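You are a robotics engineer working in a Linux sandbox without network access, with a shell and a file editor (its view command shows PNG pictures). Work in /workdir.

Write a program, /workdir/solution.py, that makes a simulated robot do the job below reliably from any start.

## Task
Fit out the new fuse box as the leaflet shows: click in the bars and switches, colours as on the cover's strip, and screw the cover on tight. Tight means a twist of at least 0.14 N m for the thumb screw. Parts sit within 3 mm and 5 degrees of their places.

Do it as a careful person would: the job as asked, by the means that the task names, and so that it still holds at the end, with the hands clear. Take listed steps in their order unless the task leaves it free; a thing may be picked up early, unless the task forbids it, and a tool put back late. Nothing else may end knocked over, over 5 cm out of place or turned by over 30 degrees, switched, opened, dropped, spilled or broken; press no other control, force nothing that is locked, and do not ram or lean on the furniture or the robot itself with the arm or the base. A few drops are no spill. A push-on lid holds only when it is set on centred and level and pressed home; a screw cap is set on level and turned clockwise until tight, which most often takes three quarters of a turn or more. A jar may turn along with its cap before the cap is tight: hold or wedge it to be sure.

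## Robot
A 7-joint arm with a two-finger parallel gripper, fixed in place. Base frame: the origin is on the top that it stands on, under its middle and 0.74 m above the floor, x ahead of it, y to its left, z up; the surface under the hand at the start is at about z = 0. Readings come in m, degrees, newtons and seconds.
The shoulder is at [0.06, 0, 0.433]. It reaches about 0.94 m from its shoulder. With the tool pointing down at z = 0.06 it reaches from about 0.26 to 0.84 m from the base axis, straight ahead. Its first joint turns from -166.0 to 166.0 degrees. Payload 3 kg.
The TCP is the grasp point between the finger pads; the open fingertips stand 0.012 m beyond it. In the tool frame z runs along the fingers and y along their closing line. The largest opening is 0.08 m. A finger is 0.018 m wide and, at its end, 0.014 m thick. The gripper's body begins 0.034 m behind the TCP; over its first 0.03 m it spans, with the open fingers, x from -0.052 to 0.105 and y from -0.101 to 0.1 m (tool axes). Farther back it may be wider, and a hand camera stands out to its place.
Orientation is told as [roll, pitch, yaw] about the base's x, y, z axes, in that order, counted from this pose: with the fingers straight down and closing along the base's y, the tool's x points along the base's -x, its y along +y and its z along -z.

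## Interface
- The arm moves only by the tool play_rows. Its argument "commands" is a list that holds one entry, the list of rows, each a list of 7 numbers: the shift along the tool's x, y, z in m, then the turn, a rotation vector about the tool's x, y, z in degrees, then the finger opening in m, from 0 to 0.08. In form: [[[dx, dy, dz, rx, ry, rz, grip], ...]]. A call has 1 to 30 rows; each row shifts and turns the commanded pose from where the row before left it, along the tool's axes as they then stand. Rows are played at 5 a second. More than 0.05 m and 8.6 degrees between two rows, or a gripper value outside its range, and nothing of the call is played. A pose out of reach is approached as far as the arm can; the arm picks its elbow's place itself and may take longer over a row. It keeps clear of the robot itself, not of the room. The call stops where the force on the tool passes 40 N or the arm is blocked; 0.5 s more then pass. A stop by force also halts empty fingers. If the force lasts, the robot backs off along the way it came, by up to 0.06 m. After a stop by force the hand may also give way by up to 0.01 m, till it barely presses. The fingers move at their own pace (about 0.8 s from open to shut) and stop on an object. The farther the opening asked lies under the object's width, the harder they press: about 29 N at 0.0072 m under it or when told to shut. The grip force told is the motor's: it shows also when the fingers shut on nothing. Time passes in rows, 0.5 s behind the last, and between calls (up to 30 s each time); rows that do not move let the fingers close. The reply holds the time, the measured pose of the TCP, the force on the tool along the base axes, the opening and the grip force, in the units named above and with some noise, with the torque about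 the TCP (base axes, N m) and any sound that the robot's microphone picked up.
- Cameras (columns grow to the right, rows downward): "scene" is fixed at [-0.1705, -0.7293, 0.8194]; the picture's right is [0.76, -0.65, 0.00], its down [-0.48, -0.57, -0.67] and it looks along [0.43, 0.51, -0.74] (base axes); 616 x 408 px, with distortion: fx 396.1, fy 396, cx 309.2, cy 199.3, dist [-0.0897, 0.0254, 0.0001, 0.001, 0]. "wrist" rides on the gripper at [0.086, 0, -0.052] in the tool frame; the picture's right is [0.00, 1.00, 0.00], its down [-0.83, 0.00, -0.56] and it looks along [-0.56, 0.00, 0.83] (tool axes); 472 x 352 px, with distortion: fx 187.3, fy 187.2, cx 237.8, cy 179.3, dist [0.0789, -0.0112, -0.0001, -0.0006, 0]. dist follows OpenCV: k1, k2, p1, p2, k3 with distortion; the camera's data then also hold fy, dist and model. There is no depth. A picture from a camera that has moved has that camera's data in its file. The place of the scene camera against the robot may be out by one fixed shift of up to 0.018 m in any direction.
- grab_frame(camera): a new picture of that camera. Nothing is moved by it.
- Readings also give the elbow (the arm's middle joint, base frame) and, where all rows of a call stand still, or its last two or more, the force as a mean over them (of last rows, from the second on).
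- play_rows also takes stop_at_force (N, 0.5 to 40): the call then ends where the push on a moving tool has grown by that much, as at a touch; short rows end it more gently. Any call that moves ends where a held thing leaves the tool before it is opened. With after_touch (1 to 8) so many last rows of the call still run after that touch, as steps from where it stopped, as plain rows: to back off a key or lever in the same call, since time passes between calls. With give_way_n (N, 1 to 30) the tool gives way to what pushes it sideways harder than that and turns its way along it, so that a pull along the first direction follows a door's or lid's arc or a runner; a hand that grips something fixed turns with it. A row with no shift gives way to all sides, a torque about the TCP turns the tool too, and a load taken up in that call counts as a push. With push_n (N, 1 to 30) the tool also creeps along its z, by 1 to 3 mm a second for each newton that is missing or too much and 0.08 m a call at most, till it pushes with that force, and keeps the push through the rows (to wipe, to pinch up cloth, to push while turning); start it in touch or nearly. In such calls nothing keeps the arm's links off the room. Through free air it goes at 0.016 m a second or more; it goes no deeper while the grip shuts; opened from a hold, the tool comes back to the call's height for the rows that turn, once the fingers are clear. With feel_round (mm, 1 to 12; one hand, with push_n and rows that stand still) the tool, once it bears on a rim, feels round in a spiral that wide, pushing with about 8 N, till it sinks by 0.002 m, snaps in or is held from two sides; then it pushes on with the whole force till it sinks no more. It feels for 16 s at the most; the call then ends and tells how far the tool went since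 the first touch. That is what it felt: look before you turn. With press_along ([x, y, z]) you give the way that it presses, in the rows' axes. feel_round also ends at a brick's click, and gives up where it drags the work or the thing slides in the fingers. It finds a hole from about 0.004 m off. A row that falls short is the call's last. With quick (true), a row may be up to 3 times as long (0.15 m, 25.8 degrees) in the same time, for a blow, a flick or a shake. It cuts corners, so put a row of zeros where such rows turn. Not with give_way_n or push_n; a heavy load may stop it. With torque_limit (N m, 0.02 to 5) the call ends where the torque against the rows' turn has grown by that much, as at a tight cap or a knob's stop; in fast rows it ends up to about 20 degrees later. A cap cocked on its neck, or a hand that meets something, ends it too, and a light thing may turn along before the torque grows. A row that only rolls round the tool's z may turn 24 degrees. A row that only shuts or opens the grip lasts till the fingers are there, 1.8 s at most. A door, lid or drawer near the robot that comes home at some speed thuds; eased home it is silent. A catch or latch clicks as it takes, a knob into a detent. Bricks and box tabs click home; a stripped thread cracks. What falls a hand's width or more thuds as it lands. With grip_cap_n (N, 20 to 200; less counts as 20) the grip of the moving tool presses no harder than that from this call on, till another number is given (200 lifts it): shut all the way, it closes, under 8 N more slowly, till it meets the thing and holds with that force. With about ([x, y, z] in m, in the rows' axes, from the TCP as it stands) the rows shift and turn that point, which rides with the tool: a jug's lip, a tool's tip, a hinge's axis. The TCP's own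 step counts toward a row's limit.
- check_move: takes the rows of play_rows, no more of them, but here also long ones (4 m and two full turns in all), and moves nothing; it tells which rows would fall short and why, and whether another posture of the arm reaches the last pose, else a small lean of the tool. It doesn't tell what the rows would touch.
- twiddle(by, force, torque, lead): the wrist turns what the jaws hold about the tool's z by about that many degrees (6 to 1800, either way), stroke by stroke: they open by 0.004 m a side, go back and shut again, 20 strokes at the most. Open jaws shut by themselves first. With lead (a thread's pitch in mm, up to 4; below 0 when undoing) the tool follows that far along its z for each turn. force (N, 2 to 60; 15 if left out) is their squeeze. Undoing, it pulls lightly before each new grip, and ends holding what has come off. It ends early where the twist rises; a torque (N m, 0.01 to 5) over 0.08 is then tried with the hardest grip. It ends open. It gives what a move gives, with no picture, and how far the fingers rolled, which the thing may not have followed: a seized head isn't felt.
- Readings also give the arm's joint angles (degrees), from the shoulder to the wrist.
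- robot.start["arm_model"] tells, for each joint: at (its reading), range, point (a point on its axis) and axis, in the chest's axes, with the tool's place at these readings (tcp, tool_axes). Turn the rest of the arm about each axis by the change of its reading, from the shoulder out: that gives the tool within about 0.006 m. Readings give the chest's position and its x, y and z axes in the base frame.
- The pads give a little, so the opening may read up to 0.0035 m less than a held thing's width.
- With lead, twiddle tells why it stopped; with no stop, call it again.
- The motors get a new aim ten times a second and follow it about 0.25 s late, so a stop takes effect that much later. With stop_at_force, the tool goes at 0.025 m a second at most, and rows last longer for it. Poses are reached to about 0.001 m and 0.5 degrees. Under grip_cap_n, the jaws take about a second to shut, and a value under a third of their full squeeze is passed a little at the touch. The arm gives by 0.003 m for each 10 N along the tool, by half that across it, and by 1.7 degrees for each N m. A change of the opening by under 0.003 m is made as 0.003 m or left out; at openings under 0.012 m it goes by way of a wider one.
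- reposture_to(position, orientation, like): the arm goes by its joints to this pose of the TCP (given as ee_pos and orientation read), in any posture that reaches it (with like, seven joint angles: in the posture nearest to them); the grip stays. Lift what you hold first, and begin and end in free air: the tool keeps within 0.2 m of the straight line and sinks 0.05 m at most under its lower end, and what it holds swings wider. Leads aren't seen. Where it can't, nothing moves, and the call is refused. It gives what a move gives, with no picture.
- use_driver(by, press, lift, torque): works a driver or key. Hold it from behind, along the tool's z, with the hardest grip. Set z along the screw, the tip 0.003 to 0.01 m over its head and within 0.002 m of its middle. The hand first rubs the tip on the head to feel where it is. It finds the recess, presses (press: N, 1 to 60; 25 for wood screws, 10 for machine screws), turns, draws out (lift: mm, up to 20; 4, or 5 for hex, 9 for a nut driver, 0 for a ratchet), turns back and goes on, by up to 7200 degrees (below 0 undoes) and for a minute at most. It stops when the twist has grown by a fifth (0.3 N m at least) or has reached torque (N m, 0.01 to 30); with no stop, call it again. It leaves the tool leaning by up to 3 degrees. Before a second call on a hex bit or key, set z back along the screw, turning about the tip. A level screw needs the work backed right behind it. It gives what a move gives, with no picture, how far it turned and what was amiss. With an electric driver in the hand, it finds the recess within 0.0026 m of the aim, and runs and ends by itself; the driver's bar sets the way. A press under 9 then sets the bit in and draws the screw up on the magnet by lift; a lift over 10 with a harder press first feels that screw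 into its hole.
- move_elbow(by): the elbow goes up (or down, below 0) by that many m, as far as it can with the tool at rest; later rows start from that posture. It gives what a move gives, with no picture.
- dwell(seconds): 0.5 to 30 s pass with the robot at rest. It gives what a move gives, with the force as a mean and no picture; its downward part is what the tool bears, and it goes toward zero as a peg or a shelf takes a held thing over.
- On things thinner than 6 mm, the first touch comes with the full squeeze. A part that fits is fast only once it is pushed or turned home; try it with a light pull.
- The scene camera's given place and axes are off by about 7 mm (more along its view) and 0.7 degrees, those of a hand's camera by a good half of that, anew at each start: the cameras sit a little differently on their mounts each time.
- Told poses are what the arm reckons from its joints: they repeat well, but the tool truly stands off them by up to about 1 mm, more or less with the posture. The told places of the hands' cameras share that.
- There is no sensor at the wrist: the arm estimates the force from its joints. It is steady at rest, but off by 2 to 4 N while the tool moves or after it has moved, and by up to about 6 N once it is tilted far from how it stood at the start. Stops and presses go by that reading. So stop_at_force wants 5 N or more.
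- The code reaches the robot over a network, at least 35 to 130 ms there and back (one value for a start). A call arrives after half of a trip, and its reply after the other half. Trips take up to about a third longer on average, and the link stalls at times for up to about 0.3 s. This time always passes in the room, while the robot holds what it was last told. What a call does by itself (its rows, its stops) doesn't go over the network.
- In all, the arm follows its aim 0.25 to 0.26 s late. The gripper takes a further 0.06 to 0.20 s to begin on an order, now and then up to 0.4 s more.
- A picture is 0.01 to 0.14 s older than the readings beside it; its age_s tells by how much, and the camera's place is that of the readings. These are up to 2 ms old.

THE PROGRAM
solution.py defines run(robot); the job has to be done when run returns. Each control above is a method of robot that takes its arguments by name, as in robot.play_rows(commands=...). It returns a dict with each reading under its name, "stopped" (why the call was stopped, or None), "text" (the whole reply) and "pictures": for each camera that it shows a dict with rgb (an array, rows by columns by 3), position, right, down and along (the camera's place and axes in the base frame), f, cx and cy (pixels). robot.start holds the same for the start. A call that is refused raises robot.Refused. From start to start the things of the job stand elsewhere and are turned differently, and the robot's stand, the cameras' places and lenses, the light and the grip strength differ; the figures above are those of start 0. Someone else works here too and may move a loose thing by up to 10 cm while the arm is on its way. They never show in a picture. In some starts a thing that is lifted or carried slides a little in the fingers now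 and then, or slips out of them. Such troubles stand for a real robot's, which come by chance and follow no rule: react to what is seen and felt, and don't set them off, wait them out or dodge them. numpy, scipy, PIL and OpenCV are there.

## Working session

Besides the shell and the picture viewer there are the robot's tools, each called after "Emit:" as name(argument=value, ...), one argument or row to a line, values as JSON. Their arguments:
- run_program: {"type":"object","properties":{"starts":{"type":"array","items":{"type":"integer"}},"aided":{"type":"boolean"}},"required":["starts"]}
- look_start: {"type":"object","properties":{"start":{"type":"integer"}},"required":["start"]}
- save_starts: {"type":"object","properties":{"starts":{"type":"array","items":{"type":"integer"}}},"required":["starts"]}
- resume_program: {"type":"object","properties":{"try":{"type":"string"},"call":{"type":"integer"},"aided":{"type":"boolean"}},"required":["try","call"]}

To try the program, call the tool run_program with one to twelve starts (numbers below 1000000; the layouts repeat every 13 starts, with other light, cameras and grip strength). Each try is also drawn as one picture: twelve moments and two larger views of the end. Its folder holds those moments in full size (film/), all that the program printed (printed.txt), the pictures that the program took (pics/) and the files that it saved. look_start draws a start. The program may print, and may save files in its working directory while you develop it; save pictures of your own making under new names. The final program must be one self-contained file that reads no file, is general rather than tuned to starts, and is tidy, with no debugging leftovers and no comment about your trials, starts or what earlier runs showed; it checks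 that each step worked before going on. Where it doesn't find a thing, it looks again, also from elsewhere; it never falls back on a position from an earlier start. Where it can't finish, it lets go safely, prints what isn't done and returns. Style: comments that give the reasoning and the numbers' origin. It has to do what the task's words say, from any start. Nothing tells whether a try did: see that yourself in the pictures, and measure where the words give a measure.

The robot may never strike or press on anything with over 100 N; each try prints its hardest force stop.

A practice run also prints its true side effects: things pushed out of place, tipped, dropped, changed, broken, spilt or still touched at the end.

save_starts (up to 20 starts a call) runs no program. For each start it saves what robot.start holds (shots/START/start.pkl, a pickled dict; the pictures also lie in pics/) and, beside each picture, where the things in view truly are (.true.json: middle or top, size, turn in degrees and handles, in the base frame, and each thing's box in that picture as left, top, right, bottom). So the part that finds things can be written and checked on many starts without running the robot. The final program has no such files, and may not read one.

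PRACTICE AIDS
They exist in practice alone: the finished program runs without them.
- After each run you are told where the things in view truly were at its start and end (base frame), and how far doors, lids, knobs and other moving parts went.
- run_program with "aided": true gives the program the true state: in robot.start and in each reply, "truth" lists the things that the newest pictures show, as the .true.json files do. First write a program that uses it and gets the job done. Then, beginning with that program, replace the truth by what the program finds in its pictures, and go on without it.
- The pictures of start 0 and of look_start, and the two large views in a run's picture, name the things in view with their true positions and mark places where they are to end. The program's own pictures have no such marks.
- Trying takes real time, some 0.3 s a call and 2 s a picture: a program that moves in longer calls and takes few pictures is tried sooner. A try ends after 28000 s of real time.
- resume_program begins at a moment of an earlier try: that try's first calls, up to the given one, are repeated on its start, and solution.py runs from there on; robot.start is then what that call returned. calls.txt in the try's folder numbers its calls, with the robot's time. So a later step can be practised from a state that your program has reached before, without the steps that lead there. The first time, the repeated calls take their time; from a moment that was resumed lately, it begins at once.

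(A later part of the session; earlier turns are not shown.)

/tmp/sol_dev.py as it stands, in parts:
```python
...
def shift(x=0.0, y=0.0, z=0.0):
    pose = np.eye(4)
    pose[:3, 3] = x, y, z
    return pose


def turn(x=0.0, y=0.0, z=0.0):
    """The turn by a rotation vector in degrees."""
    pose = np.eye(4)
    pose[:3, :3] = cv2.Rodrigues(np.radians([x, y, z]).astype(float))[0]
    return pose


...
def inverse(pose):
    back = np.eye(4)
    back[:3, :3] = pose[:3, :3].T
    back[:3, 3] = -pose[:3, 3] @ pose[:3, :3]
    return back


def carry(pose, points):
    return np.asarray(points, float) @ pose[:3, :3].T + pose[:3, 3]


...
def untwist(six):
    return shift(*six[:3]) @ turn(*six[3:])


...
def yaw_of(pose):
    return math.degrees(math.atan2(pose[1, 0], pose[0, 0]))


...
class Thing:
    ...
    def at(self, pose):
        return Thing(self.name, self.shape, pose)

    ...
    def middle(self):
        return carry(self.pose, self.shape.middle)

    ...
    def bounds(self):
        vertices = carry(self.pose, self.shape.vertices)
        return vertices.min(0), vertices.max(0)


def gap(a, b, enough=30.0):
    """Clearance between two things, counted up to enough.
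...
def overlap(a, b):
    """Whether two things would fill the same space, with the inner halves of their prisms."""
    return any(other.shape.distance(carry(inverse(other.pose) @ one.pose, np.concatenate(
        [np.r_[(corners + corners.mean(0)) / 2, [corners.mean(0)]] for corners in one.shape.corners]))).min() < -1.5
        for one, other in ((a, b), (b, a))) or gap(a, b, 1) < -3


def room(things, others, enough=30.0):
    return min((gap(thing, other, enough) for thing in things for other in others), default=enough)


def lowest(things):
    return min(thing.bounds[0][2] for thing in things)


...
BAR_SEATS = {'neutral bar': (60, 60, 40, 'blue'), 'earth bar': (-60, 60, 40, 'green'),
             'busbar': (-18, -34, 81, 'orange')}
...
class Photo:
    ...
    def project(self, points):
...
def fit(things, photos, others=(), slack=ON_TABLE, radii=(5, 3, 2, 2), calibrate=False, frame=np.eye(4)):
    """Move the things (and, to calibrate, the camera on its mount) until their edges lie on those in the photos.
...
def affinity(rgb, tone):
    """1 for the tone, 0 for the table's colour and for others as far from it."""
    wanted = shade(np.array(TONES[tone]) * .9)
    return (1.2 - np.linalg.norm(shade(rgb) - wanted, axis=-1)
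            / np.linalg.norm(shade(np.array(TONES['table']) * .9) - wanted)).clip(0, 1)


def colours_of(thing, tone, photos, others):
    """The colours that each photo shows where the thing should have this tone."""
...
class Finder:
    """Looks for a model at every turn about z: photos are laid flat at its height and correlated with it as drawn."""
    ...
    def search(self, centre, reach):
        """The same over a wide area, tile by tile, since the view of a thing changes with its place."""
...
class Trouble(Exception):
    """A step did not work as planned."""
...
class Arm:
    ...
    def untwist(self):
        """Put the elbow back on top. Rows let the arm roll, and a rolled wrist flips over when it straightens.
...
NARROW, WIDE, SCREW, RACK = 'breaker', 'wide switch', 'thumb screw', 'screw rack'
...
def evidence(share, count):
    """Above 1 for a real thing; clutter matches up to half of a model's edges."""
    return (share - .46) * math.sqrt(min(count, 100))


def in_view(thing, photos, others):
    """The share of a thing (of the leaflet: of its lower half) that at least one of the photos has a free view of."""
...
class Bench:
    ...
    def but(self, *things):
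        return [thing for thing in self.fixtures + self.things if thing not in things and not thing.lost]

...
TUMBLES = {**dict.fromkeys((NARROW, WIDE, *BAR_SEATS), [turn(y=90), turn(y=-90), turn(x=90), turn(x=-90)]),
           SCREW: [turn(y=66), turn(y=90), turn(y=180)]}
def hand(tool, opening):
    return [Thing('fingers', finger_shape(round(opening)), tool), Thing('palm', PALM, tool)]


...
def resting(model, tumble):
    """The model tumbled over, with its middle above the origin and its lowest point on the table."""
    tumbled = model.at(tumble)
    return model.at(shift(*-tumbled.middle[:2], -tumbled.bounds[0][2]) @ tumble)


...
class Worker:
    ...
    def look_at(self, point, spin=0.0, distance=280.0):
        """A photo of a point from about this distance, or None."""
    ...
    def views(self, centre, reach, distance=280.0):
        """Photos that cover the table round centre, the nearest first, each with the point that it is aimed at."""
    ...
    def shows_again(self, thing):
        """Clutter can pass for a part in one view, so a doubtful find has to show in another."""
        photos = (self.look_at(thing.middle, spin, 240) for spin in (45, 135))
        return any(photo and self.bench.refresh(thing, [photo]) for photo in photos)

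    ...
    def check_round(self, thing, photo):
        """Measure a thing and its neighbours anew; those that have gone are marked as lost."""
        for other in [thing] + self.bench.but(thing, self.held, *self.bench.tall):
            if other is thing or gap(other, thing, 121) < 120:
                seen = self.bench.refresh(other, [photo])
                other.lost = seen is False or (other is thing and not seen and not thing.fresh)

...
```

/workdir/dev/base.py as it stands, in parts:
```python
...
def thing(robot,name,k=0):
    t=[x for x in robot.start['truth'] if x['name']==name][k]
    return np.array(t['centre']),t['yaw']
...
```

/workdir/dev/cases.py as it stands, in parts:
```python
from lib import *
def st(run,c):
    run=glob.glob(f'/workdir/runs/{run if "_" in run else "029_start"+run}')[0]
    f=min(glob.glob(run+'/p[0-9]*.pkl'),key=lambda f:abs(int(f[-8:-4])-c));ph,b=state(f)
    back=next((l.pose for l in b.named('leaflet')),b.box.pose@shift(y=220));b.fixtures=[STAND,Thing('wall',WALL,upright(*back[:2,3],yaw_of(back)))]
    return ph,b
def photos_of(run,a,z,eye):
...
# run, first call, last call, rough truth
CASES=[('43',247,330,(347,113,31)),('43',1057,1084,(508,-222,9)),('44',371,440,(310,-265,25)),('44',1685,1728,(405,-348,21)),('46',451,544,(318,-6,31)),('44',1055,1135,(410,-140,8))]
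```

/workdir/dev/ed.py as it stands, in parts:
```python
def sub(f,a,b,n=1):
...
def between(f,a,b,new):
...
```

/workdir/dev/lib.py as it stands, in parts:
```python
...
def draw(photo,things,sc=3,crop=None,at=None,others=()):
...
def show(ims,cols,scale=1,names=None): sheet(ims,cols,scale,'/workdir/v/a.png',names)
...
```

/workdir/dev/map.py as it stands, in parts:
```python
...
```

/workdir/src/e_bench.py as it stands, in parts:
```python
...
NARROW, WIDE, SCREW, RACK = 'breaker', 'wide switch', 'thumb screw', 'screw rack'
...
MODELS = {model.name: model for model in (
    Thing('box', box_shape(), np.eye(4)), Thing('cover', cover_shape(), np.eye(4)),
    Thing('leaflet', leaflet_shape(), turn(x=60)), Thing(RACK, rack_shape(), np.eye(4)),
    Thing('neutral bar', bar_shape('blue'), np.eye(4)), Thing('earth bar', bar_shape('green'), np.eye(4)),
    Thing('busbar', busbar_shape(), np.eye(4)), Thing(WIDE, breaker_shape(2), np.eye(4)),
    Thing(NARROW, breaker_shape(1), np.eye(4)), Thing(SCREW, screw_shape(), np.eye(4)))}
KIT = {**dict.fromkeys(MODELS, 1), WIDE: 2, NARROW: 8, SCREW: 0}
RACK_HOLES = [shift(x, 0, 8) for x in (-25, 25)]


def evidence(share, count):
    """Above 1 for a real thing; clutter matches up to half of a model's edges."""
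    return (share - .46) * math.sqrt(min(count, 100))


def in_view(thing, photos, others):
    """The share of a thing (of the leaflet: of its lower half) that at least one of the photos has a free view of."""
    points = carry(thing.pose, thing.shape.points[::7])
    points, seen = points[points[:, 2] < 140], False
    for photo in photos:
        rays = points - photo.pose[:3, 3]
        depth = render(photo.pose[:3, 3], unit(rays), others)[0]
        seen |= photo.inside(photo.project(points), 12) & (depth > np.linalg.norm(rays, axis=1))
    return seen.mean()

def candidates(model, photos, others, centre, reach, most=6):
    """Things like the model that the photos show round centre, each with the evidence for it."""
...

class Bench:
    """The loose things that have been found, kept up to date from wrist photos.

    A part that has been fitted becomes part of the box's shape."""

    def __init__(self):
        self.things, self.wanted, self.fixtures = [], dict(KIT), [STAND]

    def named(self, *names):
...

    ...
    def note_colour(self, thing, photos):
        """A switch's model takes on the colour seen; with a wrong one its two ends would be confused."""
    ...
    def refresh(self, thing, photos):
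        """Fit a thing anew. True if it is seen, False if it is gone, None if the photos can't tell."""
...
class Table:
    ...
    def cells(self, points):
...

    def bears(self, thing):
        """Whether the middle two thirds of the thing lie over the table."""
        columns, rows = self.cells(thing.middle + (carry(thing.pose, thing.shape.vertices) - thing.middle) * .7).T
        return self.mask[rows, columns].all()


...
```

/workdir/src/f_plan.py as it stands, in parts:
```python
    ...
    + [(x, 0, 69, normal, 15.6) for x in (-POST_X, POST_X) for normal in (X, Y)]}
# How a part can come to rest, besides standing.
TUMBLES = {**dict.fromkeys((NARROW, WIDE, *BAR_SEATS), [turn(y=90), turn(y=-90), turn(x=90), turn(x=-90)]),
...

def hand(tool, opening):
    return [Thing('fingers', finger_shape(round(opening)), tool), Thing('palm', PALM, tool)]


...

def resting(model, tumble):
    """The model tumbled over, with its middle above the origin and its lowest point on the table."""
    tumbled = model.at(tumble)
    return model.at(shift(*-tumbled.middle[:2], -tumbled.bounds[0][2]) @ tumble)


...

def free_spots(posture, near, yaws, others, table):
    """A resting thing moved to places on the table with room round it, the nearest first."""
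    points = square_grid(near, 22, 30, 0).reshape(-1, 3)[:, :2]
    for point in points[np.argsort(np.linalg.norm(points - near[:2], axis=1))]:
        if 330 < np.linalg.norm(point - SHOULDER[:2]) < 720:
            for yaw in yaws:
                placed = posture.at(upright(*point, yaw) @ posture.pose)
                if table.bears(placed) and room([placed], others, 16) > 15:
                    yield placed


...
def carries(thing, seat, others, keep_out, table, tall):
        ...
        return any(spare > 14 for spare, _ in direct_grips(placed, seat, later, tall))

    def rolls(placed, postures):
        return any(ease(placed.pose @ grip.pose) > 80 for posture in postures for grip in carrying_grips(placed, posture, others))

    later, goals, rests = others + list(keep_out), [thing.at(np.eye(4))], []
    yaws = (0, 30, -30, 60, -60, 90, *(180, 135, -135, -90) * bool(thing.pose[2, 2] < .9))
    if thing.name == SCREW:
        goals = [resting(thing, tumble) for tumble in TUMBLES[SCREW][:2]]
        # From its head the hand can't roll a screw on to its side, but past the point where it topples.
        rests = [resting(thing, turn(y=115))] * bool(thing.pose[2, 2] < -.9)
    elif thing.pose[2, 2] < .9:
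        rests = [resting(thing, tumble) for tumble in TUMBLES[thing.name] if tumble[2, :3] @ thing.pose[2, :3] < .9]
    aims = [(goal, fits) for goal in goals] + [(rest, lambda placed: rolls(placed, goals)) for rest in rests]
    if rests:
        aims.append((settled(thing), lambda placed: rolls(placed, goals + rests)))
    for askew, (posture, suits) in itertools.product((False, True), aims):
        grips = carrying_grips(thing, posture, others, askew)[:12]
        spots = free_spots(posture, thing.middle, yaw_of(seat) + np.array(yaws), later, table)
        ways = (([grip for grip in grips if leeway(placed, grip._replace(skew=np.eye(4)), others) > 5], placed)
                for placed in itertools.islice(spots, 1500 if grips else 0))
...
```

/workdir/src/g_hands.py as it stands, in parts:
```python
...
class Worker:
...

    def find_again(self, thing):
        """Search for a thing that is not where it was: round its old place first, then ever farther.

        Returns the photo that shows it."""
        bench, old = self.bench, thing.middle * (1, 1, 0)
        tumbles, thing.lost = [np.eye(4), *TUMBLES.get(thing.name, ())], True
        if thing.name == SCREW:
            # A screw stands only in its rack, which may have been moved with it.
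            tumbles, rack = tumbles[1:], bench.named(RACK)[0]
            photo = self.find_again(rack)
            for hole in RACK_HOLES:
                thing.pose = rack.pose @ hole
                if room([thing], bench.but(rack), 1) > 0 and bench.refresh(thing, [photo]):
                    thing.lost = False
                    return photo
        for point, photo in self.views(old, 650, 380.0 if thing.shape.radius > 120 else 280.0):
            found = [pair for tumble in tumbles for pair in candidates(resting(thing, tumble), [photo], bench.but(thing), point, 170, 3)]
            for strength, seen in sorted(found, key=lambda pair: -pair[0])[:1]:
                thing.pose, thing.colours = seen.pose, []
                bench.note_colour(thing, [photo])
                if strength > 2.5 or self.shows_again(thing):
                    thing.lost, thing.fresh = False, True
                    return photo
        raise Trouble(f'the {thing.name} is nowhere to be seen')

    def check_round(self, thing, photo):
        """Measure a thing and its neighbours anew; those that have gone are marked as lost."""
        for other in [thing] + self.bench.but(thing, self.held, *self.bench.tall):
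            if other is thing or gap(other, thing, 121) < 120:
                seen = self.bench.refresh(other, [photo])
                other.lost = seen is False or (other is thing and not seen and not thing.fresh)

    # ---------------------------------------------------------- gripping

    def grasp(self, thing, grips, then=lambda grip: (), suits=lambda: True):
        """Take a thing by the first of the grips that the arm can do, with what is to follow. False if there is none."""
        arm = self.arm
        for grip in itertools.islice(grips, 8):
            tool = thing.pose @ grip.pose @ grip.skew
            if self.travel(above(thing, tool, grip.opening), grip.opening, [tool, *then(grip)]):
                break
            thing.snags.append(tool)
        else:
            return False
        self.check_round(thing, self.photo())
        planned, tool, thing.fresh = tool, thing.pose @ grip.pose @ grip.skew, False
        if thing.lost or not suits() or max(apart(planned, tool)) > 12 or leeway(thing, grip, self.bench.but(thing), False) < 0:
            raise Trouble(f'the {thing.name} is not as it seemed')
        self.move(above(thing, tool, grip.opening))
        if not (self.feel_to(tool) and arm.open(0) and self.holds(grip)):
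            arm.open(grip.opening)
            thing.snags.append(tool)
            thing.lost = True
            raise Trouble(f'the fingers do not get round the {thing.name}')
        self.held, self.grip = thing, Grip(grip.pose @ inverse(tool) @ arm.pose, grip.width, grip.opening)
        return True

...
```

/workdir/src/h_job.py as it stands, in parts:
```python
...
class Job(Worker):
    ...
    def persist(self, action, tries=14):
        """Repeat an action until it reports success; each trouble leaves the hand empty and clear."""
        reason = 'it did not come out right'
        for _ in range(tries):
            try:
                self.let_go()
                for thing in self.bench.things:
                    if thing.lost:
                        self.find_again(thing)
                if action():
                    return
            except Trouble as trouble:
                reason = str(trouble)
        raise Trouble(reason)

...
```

View /workdir/v/a.png

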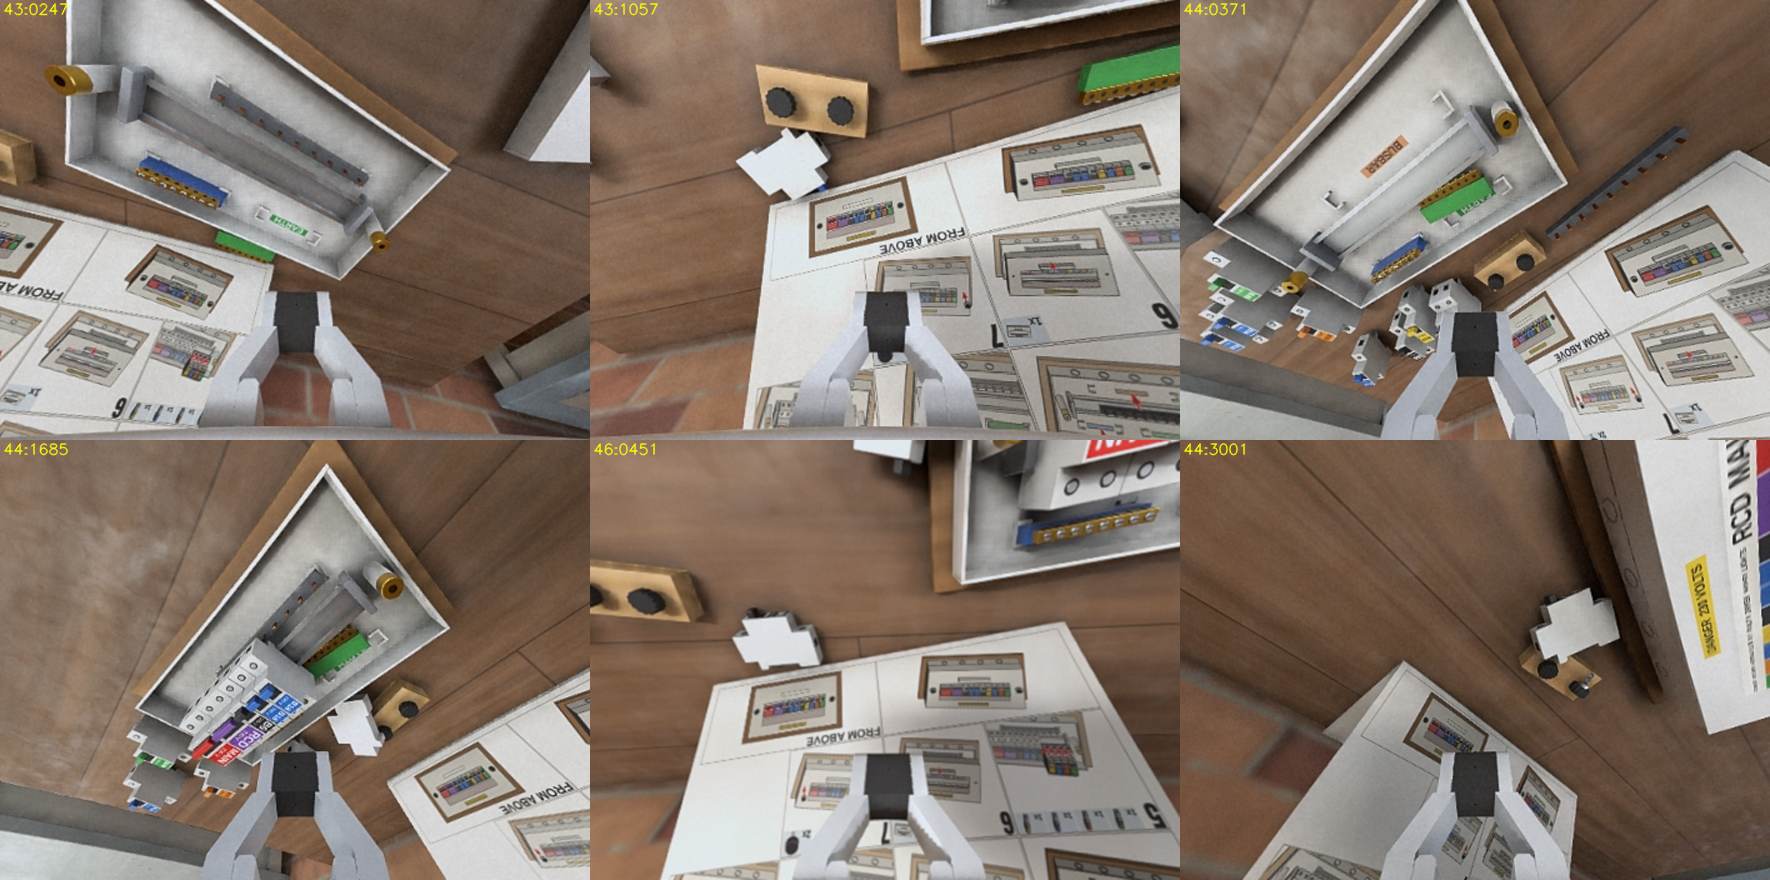

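```bash
cd /workdir; export OMP_NUM_THREADS=1; cat > dev/t46.py <<'E'
from cases import *
def glimpses(thing,photo,others,centre,reach,heights=(0,20)):
    found=[]
    for tumble,height in itertools.product([np.eye(4)]*(thing.name!=SCREW)+TUMBLES[thing.name],heights):
        model=resting(thing,tumble);model.pose[2,3]+=height
        hiding=[o for o in others if not(height and o.name in('box','cover',RACK))]
        for sc,pose in Finder(model,[photo],hiding).search(centre,reach)[:3]:
          for flip in (0,180) if tumble[2,2]>.99 else (0,):
            seen=thing.at(pose@turn(z=flip))
            (sh,),(n,)=fit([seen],[photo],others,(20,20,8,12,12,15),(5,4,3,3,2,2))
            found.append((evidence(sh,n),sc,sh,n,height,seen))
    return sorted(found,key=lambda f:-f[0])
ims=[]
for run,a,z,tr in CASES+[('44',3001,3030,(0,0,0))]:
    ph,b=st(run,a);t=[t for t in b.things if t.lost][-1];oth=b.but(t);t0=time.time()
    G=glimpses(t,ph,oth,t.middle*(1,1,0),170);print(run,a,t.name,tr,'t',round(time.time()-t0))
    for g in G[:4]: print('  ',np.array(g[:5]),g[5].middle.round(),g[5].pose[2,:3],np.median(affinity(np.concatenate(colours_of(g[5],t.shape.tone,[ph],oth) or [np.zeros((1,3))]),t.shape.tone)).round(2))
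    ims.append(draw(ph,[G[0][5]],3,400,others=oth))
show(ims,4)
E
python dev/t46.py
```

```text
43 247 busbar (347, 113, 31) t 10
   [  4.89   0.75   0.95 176.    20.  ] [346. 112.  31.] [0.   0.01 1.  ] 0.89
   [  4.89   0.75   0.95 176.    20.  ] [346. 112.  31.] [-0.   -0.01  1.  ] 0.89
   [  2.54   0.71   0.71 196.    20.  ] [298.  98.  23.] [ 0.06 -0.05  1.  ] 0.83
   [  2.54   0.71   0.71 196.    20.  ] [298.  98.  23.] [-0.06  0.05  1.  ] 0.83
43 1057 breaker (508, -222, 9) t 10
   [ 3.72  0.67  0.98 51.    0.  ] [ 508. -223.    8.] [ 1.   -0.    0.01] 1.0
   [ 3.66  0.59  0.96 53.   20.  ] [ 507. -221.   10.] [ 1.   -0.04 -0.01] 1.0
   [ 2.54  0.5   0.83 47.   20.  ] [445. -56.  69.] [-0.    1.    0.07] 0.14
   [ 2.52  0.51  0.89 35.   20.  ] [410. -43.  61.] [0.03 1.   0.01] 0.93
44 371 earth bar (310, -265, 25) t 2
   [ 3.67  0.77  0.87 79.   20.  ] [ 307. -268.   31.] [-0.07  0.99  0.1 ] 0.99
   [ 3.67  0.77  0.87 79.   20.  ] [ 307. -268.   31.] [ 0.07 -0.99  0.1 ] 0.99
   [ 0.97  0.62  0.56 85.   20.  ] [ 407. -289.   35.] [-0.08 -0.45  0.89] 0.24
   [ 0.97  0.62  0.56 85.   20.  ] [ 407. -289.   35.] [0.08 0.45 0.89] 0.24
44 1685 breaker (405, -348, 21) t 14
   [ 1.68  0.44  0.72 40.   20.  ] [ 418. -349.   20.] [-0.92  0.2  -0.33] 1.0
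   [ 1.13  0.53  0.67 30.    0.  ] [ 432. -362.    2.] [-0.99  0.02 -0.11] 1.0
   [ 1.11  0.45  0.66 32.    0.  ] [ 402. -338.    8.] [0.99 0.14 0.04] 1.0
   [ 0.98  0.45  0.6  52.   20.  ] [ 411. -343.   24.] [ 1.   -0.05 -0.01] 1.0
46 451 breaker (318, -6, 31) t 8
   [  4.6    0.49   0.92 100.     0.  ] [332. -31.  34.] [-0.11  0.07  0.99] 1.0
   [ 3.94  0.5   0.9  80.    0.  ] [333. -31.  40.] [-0.11  0.99 -0.02] 1.0
   [ 3.82  0.47  0.87 89.   20.  ] [333. -37.  55.] [-0.11  0.03  0.99] 1.0
   [ 3.45  0.45  0.96 48.    0.  ] [298. -22.   9.] [-0.99 -0.11 -0.  ] 1.0
44 1055 busbar (410, -140, 8) t 9
   [ 4.93  0.67  0.97 94.    0.  ] [ 493. -168.    6.] [ 0.    1.   -0.06] 0.97
   [ 4.93  0.67  0.97 94.    0.  ] [ 493. -168.    6.] [-0.   -1.   -0.06] 0.97
   [  3.8    0.67   0.84 125.    20.  ] [ 488. -166.   14.] [0.12 0.99 0.08] 0.98
   [  3.8    0.67   0.84 125.    20.  ] [ 488. -166.   14.] [-0.12 -0.99  0.08] 0.98
44 3001 thumb screw (0, 0, 0) t 0Traceback (most recent call last):
  File "/workdir/dev/t46.py", line 18, in <module>
    ims.append(draw(ph,[G[0][5]],3,400,others=oth))
                        ~^^^
IndexError: list index out of range
```

View /workdir/v/a.png

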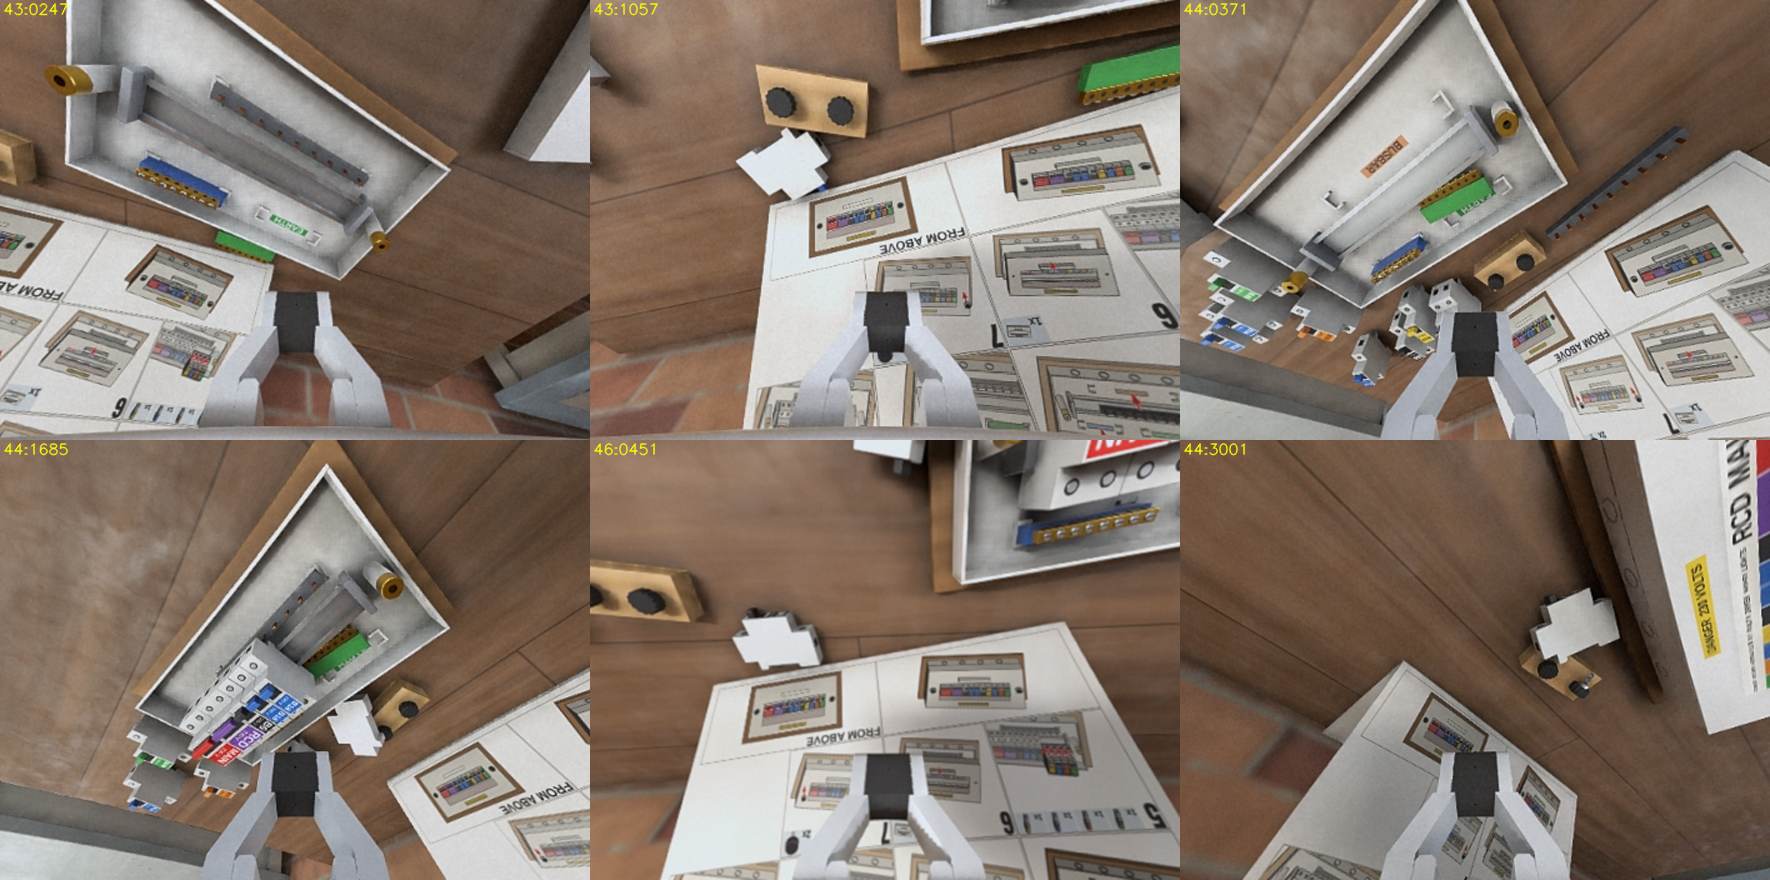

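```bash
cd /workdir; export OMP_NUM_THREADS=1; cat > dev/e_.py <<'E'
from ed import *
# move the rest poses next to the vision code that needs them
between('f','# How a part can come to rest','\n\ndef hand(','')
between('f','def resting(model','def free_spots','')
sub('e',"RACK_HOLES = [shift(x, 0, 8) for x in (-25, 25)]\n",'''RACK_HOLES = [shift(x, 0, 8) for x in (-25, 25)]
# How a part can come to rest on the table.
RESTS = {**dict.fromkeys((NARROW, WIDE, *BAR_SEATS), [np.eye(4), turn(y=90), turn(y=-90), turn(x=90), turn(x=-90)]),
         SCREW: [turn(y=66), turn(y=90), turn(y=180)]}


def resting(model, tumble):
    """The model tumbled over, with its middle above the origin and its lowest point on the table."""
    tumbled = model.at(tumble)
    return model.at(shift(*-tumbled.middle[:2], -tumbled.bounds[0][2]) @ tumble)


def settled(thing):
    """The same for the way that the thing would come to rest from its present slant."""
    rest = max(RESTS.get(thing.name, [np.eye(4)]), key=lambda tumble: tumble[2, :3] @ thing.pose[2, :3])
    return resting(thing, turn(z=yaw_of(thing.pose @ inverse(rest))) @ rest)
''')
sub('e','class Bench:','''def fit_freely(thing, photos, others):
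    """Fit a part that may lean any way. Returns the evidence for it, less if nothing bears it or it is inside something."""
    (share,), (count,) = fit([thing], photos, others, (20, 20, 8, 12, 12, 15), (6, 4, 3, 3, 2, 2))
    colours = colours_of(thing, thing.shape.tone, photos, others)
    if not colours or np.median(affinity(np.concatenate(colours), thing.shape.tone)) < .3:
        return 0.0
    return evidence(share, count / len(photos)) - max(abs(min(lowest([thing]), room([thing], others))) - 3, 0) / 8


def glimpses(thing, photo, others, centre, reach):
    """Poses in which a photo may show a fallen part, on the table or on top of something, the likeliest first."""
    found = []
    for tumble, height in itertools.product(RESTS[thing.name], (0, 20, 40)):
        model = thing.at(shift(z=height) @ resting(thing, tumble).pose)
        hiding = [other for other in others if not height or other.name not in ('box', 'cover', RACK)]
        for _, pose in Finder(model, [photo], hiding).search(centre, reach)[:3]:
            for flip in (0, 180) if thing.name in (NARROW, WIDE) and tumble[2, 2] > .9 else (0,):
                seen = thing.at(pose @ turn(z=flip))
                found.append((fit_freely(seen, [photo], others), seen))
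    return [seen for strength, seen in sorted(found, key=lambda pair: -pair[0]) if strength > .6]


def pin_down(guesses, photos, others):
    """The pose of a fallen part that agrees with photos from several sides, or None."""
    def attempt(seen):
        return fit_freely(seen, photos, others), seen

    strength, best = max(map(attempt, guesses), key=lambda pair: pair[0])
    for _ in range(3):
        middle = shift(*best.middle)
        jolts = [best.at(middle @ untwist(six) @ inverse(middle) @ best.pose) for step in (8, -8) for six in np.diag([1, 1, 1, 2, 2, 2]) * step]
        before, (strength, best) = strength, max((strength, best), *map(attempt, jolts), key=lambda pair: pair[0])
        if strength < before + .2:
            break
    # Most parts end flat on the table, and knowing that makes the fit more exact.
    flat = best.at(shift(*best.middle[:2]) @ settled(best).pose)
    (share,), (count,) = fit([flat], photos, others)
    if evidence(share, count / len(photos)) > max(strength - .4, 1.5):
        return flat.pose
    return best.pose if strength > 1.5 else None


class Bench:''')
between('g','    def find_again(','    def check_round(','''    def pick_out(self, thing, photo, centre):
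        """Follow up what a photo seems to show of a fallen part from two more sides. Returns its pose, or None."""
        guesses = glimpses(thing, photo, self.bench.but(thing), centre, 170)
        for _ in range(2):
            guesses = [guess for guess in guesses if self.table.bears(guess, 0)]
            if guesses:
                place = guesses[0].middle
                photos = [photo for spin in (60, 150) if (photo := self.look_at(place, spin, 220))]
                self.check_round(guesses[0], [photo, *photos])
                others = self.bench.but(thing)
                near = [guess for guess in guesses if np.linalg.norm(guess.middle - place) < 45]
                guesses = [guess for guess in guesses if guess not in near]
                near = near[:4] + [guess for one in photos for guess in glimpses(thing, one, others, place, 40)[:4]]
                if photos and (pose := pin_down(near, [photo, *photos], others)) is not None:
                    return pose
        return None

    def find_again(self, thing):
        """Search for a thing that is not where it was: round its old place first, then ever farther.

        Returns the photo that shows it."""
        bench, old, thing.lost = self.bench, thing.middle * (1, 1, 0), True
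        if thing.name == SCREW:
            # A screw stands only in its rack, which may have been moved with it.
            rack = bench.named(RACK)[0]
            photo = self.find_again(rack)
            for hole in RACK_HOLES:
                thing.pose = rack.pose @ hole
                if room([thing], bench.but(rack), 1) > 0 and bench.refresh(thing, [photo]):
                    thing.lost = False
                    return photo
        for point, photo in self.views(old, 650, 380.0 if thing.shape.radius > 120 else 280.0):
            self.check_round(thing.at(shift(*point)), [photo])
            if thing.name in RESTS:
                pose = self.pick_out(thing, photo, point)
            else:
                pose = next((seen.pose for strength, seen in candidates(MODELS[thing.name] if thing.name != 'box' else thing.at(np.eye(4)), [photo], bench.but(thing), point, 170, 3)
                             if strength > 2.5 or self.shows_again(seen)), None)
            if pose is not None:
                thing.pose, thing.colours, thing.lost, thing.fresh = pose, [], False, True
                bench.note_colour(thing, [photo])
                return photo
        raise Trouble(f'the {thing.name} is nowhere to be seen')

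''')
between('g','    def check_round(','    # ---------------------------------------------------------- gripping','''    def check_round(self, thing, photos):
        """Measure a thing's neighbours anew; those that have gone are marked as lost."""
        for other in self.bench.but(thing, self.held, *self.bench.tall):
            if gap(other, thing, 121) < 120:
                other.lost = self.bench.refresh(other, photos) is False

''')
sub('g','''        self.check_round(thing, self.photo())
''','''        photos = [self.photo()]
        seen = self.bench.refresh(thing, photos)
        thing.lost = seen is False or not (seen or thing.fresh)
        self.check_round(thing, photos)
''')
sub('e','''    def bears(self, thing):
        """Whether the middle two thirds of the thing lie over the table."""
        columns, rows = self.cells(thing.middle + (carry(thing.pose, thing.shape.vertices) - thing.middle) * .7).T''','''    def bears(self, thing, share=.7):
        """Whether the thing, shrunk about its middle to this share of its size, lies over the table."""
        columns, rows = self.cells(thing.middle + (carry(thing.pose, thing.shape.vertices) - thing.middle) * share).T''')
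sub('f',"for tumble in TUMBLES[SCREW][:2]","for tumble in RESTS[SCREW][:2]")
sub('f',"for tumble in TUMBLES[thing.name] if","for tumble in RESTS[thing.name][1:] if")
E
(cd dev; python e_.py); grep -n TUMBLES src/*.py dev/*.py | cut -c1-150; grep -n "mask" src/e_bench.py
```

```text
dev/e_.py:128:sub('f',"for tumble in TUMBLES[SCREW][:2]","for tumble in RESTS[SCREW][:2]")
dev/e_.py:129:sub('f',"for tumble in TUMBLES[thing.name] if","for tumble in RESTS[thing.name][1:] if")
dev/ideal.py:47:        tum=[np.eye(4)]*(kind!='screw')+TUMBLES.get(t.name,[]);tum=tum[g.integers(len(tum))]
dev/t23.py:16:    tm=TUMBLES[SCREW][k%3]
dev/t24.py:4:scr.pose=upright(530,-84,0)@resting(MODELS[SCREW],TUMBLES[SCREW][2]).pose
dev/t24.py:5:post=resting(scr,TUMBLES[SCREW][1]);G=[g for g in pinches(scr,52) if max((o.pose@g.pose)[2,2] for o in (scr,post))<-.6]
dev/t42.py:5:    for tum in TUMBLES[t.name]+[turn(y=115)]:
dev/t45.py:3:for tum in [np.eye(4),*TUMBLES[t.name]]:
dev/t46.py:4:    for tumble,height in itertools.product([np.eye(4)]*(thing.name!=SCREW)+TUMBLES[thing.name],heights):
202:        wood = np.median(np.concatenate([hue[mask & (among > 0)] for hue, mask in zip(hues, seen)]), 0)
203:        for hue, mask in zip(hues, seen):
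204:            views += mask
205:            votes += mask & (np.linalg.norm(hue - wood, axis=-1) < .5 * np.linalg.norm(wood))
211:        self.mask = cv2.erode(bare, np.ones((3, 3)))
219:        return self.mask[rows, columns].all()
```

```bash
cd /workdir; export OMP_NUM_THREADS=1; sed -i 's/TUMBLES/RESTS/g' dev/ideal.py; sed -i "s/tum=\[np.eye(4)\]\*(kind!='screw')+RESTS.get(t.name,\[\])/tum=RESTS[t.name]/" dev/ideal.py; cat > dev/e_.py <<'E'
from ed import *
sub('e',"SCREW: [turn(y=66), turn(y=90), turn(y=180)]}","SCREW: [turn(y=66), turn(y=90), turn(y=180)], 'cover': [np.eye(4)]}")
sub('e',"max(RESTS.get(thing.name, [np.eye(4)]), key","max(RESTS[thing.name], key")
sub('e',"(20, 20, 8, 12, 12, 15), (6, 4, 3, 3, 2, 2))","(20, 20, 8, 12, 12, 15), (max(6, thing.shape.radius // 15), 5, 4, 3, 2, 2))")
sub('e',"if thing.name in (NARROW, WIDE) and tumble[2, 2] > .9 else","if thing.name not in BAR_SEATS and tumble[2, 2] > .9 else")
between('g','    def pick_out(','    def check_round(','''    def pick_out(self, thing, photo, centre):
        """Follow up what a photo seems to show of a fallen part from two more sides. Returns its pose, or None."""
        # It may have knocked its neighbours aside.
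        self.check_round(thing.at(shift(*centre)), [photo])
        guesses = [guess for guess in glimpses(thing, photo, self.bench.but(thing), centre, 170) if self.table.bears(guess, 0)]
        for _ in range(2):
            if guesses:
                place, others = guesses[0].middle, self.bench.but(thing)
                near = [guess for guess in guesses if np.linalg.norm(guess.middle - place) < 45]
                guesses = [guess for guess in guesses if guess not in near]
                closer = [one for spin in (60, 150) if (one := self.look_at(place, spin, 180 + thing.shape.radius))]
                near = near[:4] + [guess for one in closer for guess in glimpses(thing, one, others, place, 40)[:4]]
                if closer and (pose := pin_down(near, [photo, *closer], others)) is not None:
                    return pose
        return None

    def find_again(self, thing):
        """Search for a thing that is not where it was: round its old place first, then ever farther.

        Returns the photo that shows it."""
        bench, old, thing.lost = self.bench, thing.middle * (1, 1, 0), True
        if thing.name == SCREW:
            # A screw stands only in its rack, which may have been moved with it.
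            rack = bench.named(RACK)[0]
            photo = self.find_again(rack)
            for hole in RACK_HOLES:
                thing.pose = rack.pose @ hole
                if room([thing], bench.but(rack), 1) > 0 and bench.refresh(thing, [photo]):
                    thing.lost = False
                    return photo
        for point, photo in self.views(old, 650, 380.0 if thing.shape.radius > 120 else 280.0):
            pose = None
            if thing.name in ('box', 'cover', RACK):
                found = candidates(thing.at(np.eye(4)), [photo], bench.but(thing), point, 170, 3)
                pose = next((seen.pose for strength, seen in found if strength > 2.5 or self.shows_again(seen)), None)
            if pose is None and thing.name in RESTS:
                pose = self.pick_out(thing, photo, point)
            if pose is not None:
                thing.pose, thing.colours, thing.lost, thing.fresh = pose, [], False, True
                bench.note_colour(thing, [photo])
                return photo
        raise Trouble(f'the {thing.name} is nowhere to be seen')

''')
sub('h','''                for thing in self.bench.things:
                    if thing.lost:''','''                # The search for one thing may show that another has gone.
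                for thing in self.bench.things * 2:
                    if thing.lost:''')
E
(cd dev; python e_.py); cat > dev/t46.py <<'E'
from cases import *
ims=[]
for run,a,z,tr in CASES:
    ph,b=st(run,a);t=[t for t in b.things if t.lost][-1];oth=b.but(t);t0=time.time()
    more=photos_of(run,a+1,z,ph.eye)
    G=glimpses(t,ph,oth,t.middle*(1,1,0),170);print(run,a,t.name,tr,'t',round(time.time()-t0),len(G),[g.middle.round() for g in G[:4]])
    place=G[0].middle
    more=sorted(more,key=lambda p:np.linalg.norm(p.project(place)-(238,150)))[:2]
    near=[g for g in G if np.linalg.norm(g.middle-place)<45][:4]+[g for p in more for g in glimpses(t,p,oth,place,40)[:4]]
    P=pin_down(near,[ph,*more],oth);print('   ',None if P is None else (t.at(P).middle.round(),P[2,:3],round(fit_freely(t.at(P),[ph,*more],oth),1)),'t',round(time.time()-t0))
    for p in (ph,*more): ims.append(draw(p,[t.at(P) if P is not None else G[0]],2.5,290,others=oth))
show(ims,6)
E
python dev/t46.py
```

```text
43 247 busbar (347, 113, 31) t 18 8 [array([346., 112.,  31.]), array([346., 112.,  31.]), array([293., 108.,  40.]), array([293., 108.,  40.])]
    (array([346., 112.,  31.]), array([-0.  ,  0.01,  1.  ]), np.float64(4.1)) t 31
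43 1057 breaker (508, -222, 9) t 17 15 [array([435., -42.,  84.]), array([ 508., -223.,    7.]), array([ 507., -221.,   10.]), array([442.,   9.,  79.])]
    None t 31
44 371 earth bar (310, -265, 25) t 6 4 [array([ 304., -265.,   40.]), array([ 304., -265.,   40.]), array([ 308., -270.,   29.]), array([ 308., -270.,   29.])]
    (array([ 309., -273.,   24.]), array([-0.01,  1.  ,  0.03]), np.float64(3.8)) t 14
44 1685 breaker (405, -348, 21) t 19 6 [array([ 266., -308.,   67.]), array([ 268., -309.,   64.]), array([ 418., -349.,   20.]), array([ 313., -434.,   73.])]
    (array([ 267., -306.,   66.]), array([0.  , 0.01, 1.  ]), np.float64(3.1)) t 37
46 451 breaker (318, -6, 31) t 12 16 [array([331., -35.,  34.]), array([333., -29.,  39.]), array([331., -35.,  34.]), array([333., -31.,  40.])]
    (array([318.,  -5.,  31.]), array([ 0.82, -0.57, -0.06]), np.float64(3.8)) t 27
44 1055 busbar (410, -140, 8) t 11 8 [array([ 493., -168.,    6.]), array([ 493., -168.,    6.]), array([ 485., -167.,   18.]), array([ 485., -167.,   18.])]
    (array([ 493., -169.,    6.]), array([-0.,  1., -0.]), np.float64(4.0)) t 20
```

View /workdir/v/a.png

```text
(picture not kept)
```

```bash
cd /workdir; export OMP_NUM_THREADS=1; cat > dev/e_.py <<'E'
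from ed import *
sub('e','''    if not colours or np.median(affinity(np.concatenate(colours), thing.shape.tone)) < .3:
        return 0.0
''','''    if (not colours or np.median(affinity(np.concatenate(colours), thing.shape.tone)) < .3 or in_view(thing, photos, others) < .55
            or any(overlap(thing, other) and gap(thing, other) < -5 for other in others if other.name in ('box', NARROW, WIDE))):
        return 0.0
''')
E
(cd dev; python e_.py); python dev/t46.py
```

```text
43 247 busbar (347, 113, 31) t 15 7 [array([346., 112.,  31.]), array([346., 112.,  31.]), array([293., 108.,  40.]), array([293., 108.,  40.])]
    (array([346., 112.,  31.]), array([-0.  ,  0.01,  1.  ]), np.float64(4.1)) t 25
43 1057 breaker (508, -222, 9) t 13 4 [array([ 508., -223.,    7.]), array([ 507., -221.,   10.]), array([ 507., -222.,    8.]), array([ 448., -165.,   44.])]
    (array([ 507., -222.,    9.]), array([ 1., -0., -0.]), np.float64(2.3)) t 25
44 371 earth bar (310, -265, 25) t 4 4 [array([ 304., -265.,   40.]), array([ 304., -265.,   40.]), array([ 308., -270.,   29.]), array([ 308., -270.,   29.])]
    (array([ 309., -273.,   24.]), array([-0.01,  1.  ,  0.03]), np.float64(3.8)) t 12
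44 1685 breaker (405, -348, 21) t 22 4 [array([ 418., -349.,   20.]), array([ 313., -434.,   73.]), array([ 364., -313.,   80.]), array([ 318., -468.,   58.])]
    (array([ 407., -342.,   26.]), array([ 0.84, -0.37, -0.39]), np.float64(2.9)) t 43
46 451 breaker (318, -6, 31) t 12 0 []Traceback (most recent call last):
  File "/workdir/dev/t46.py", line 7, in <module>
    place=G[0].middle
          ~^^^
IndexError: list index out of range
```

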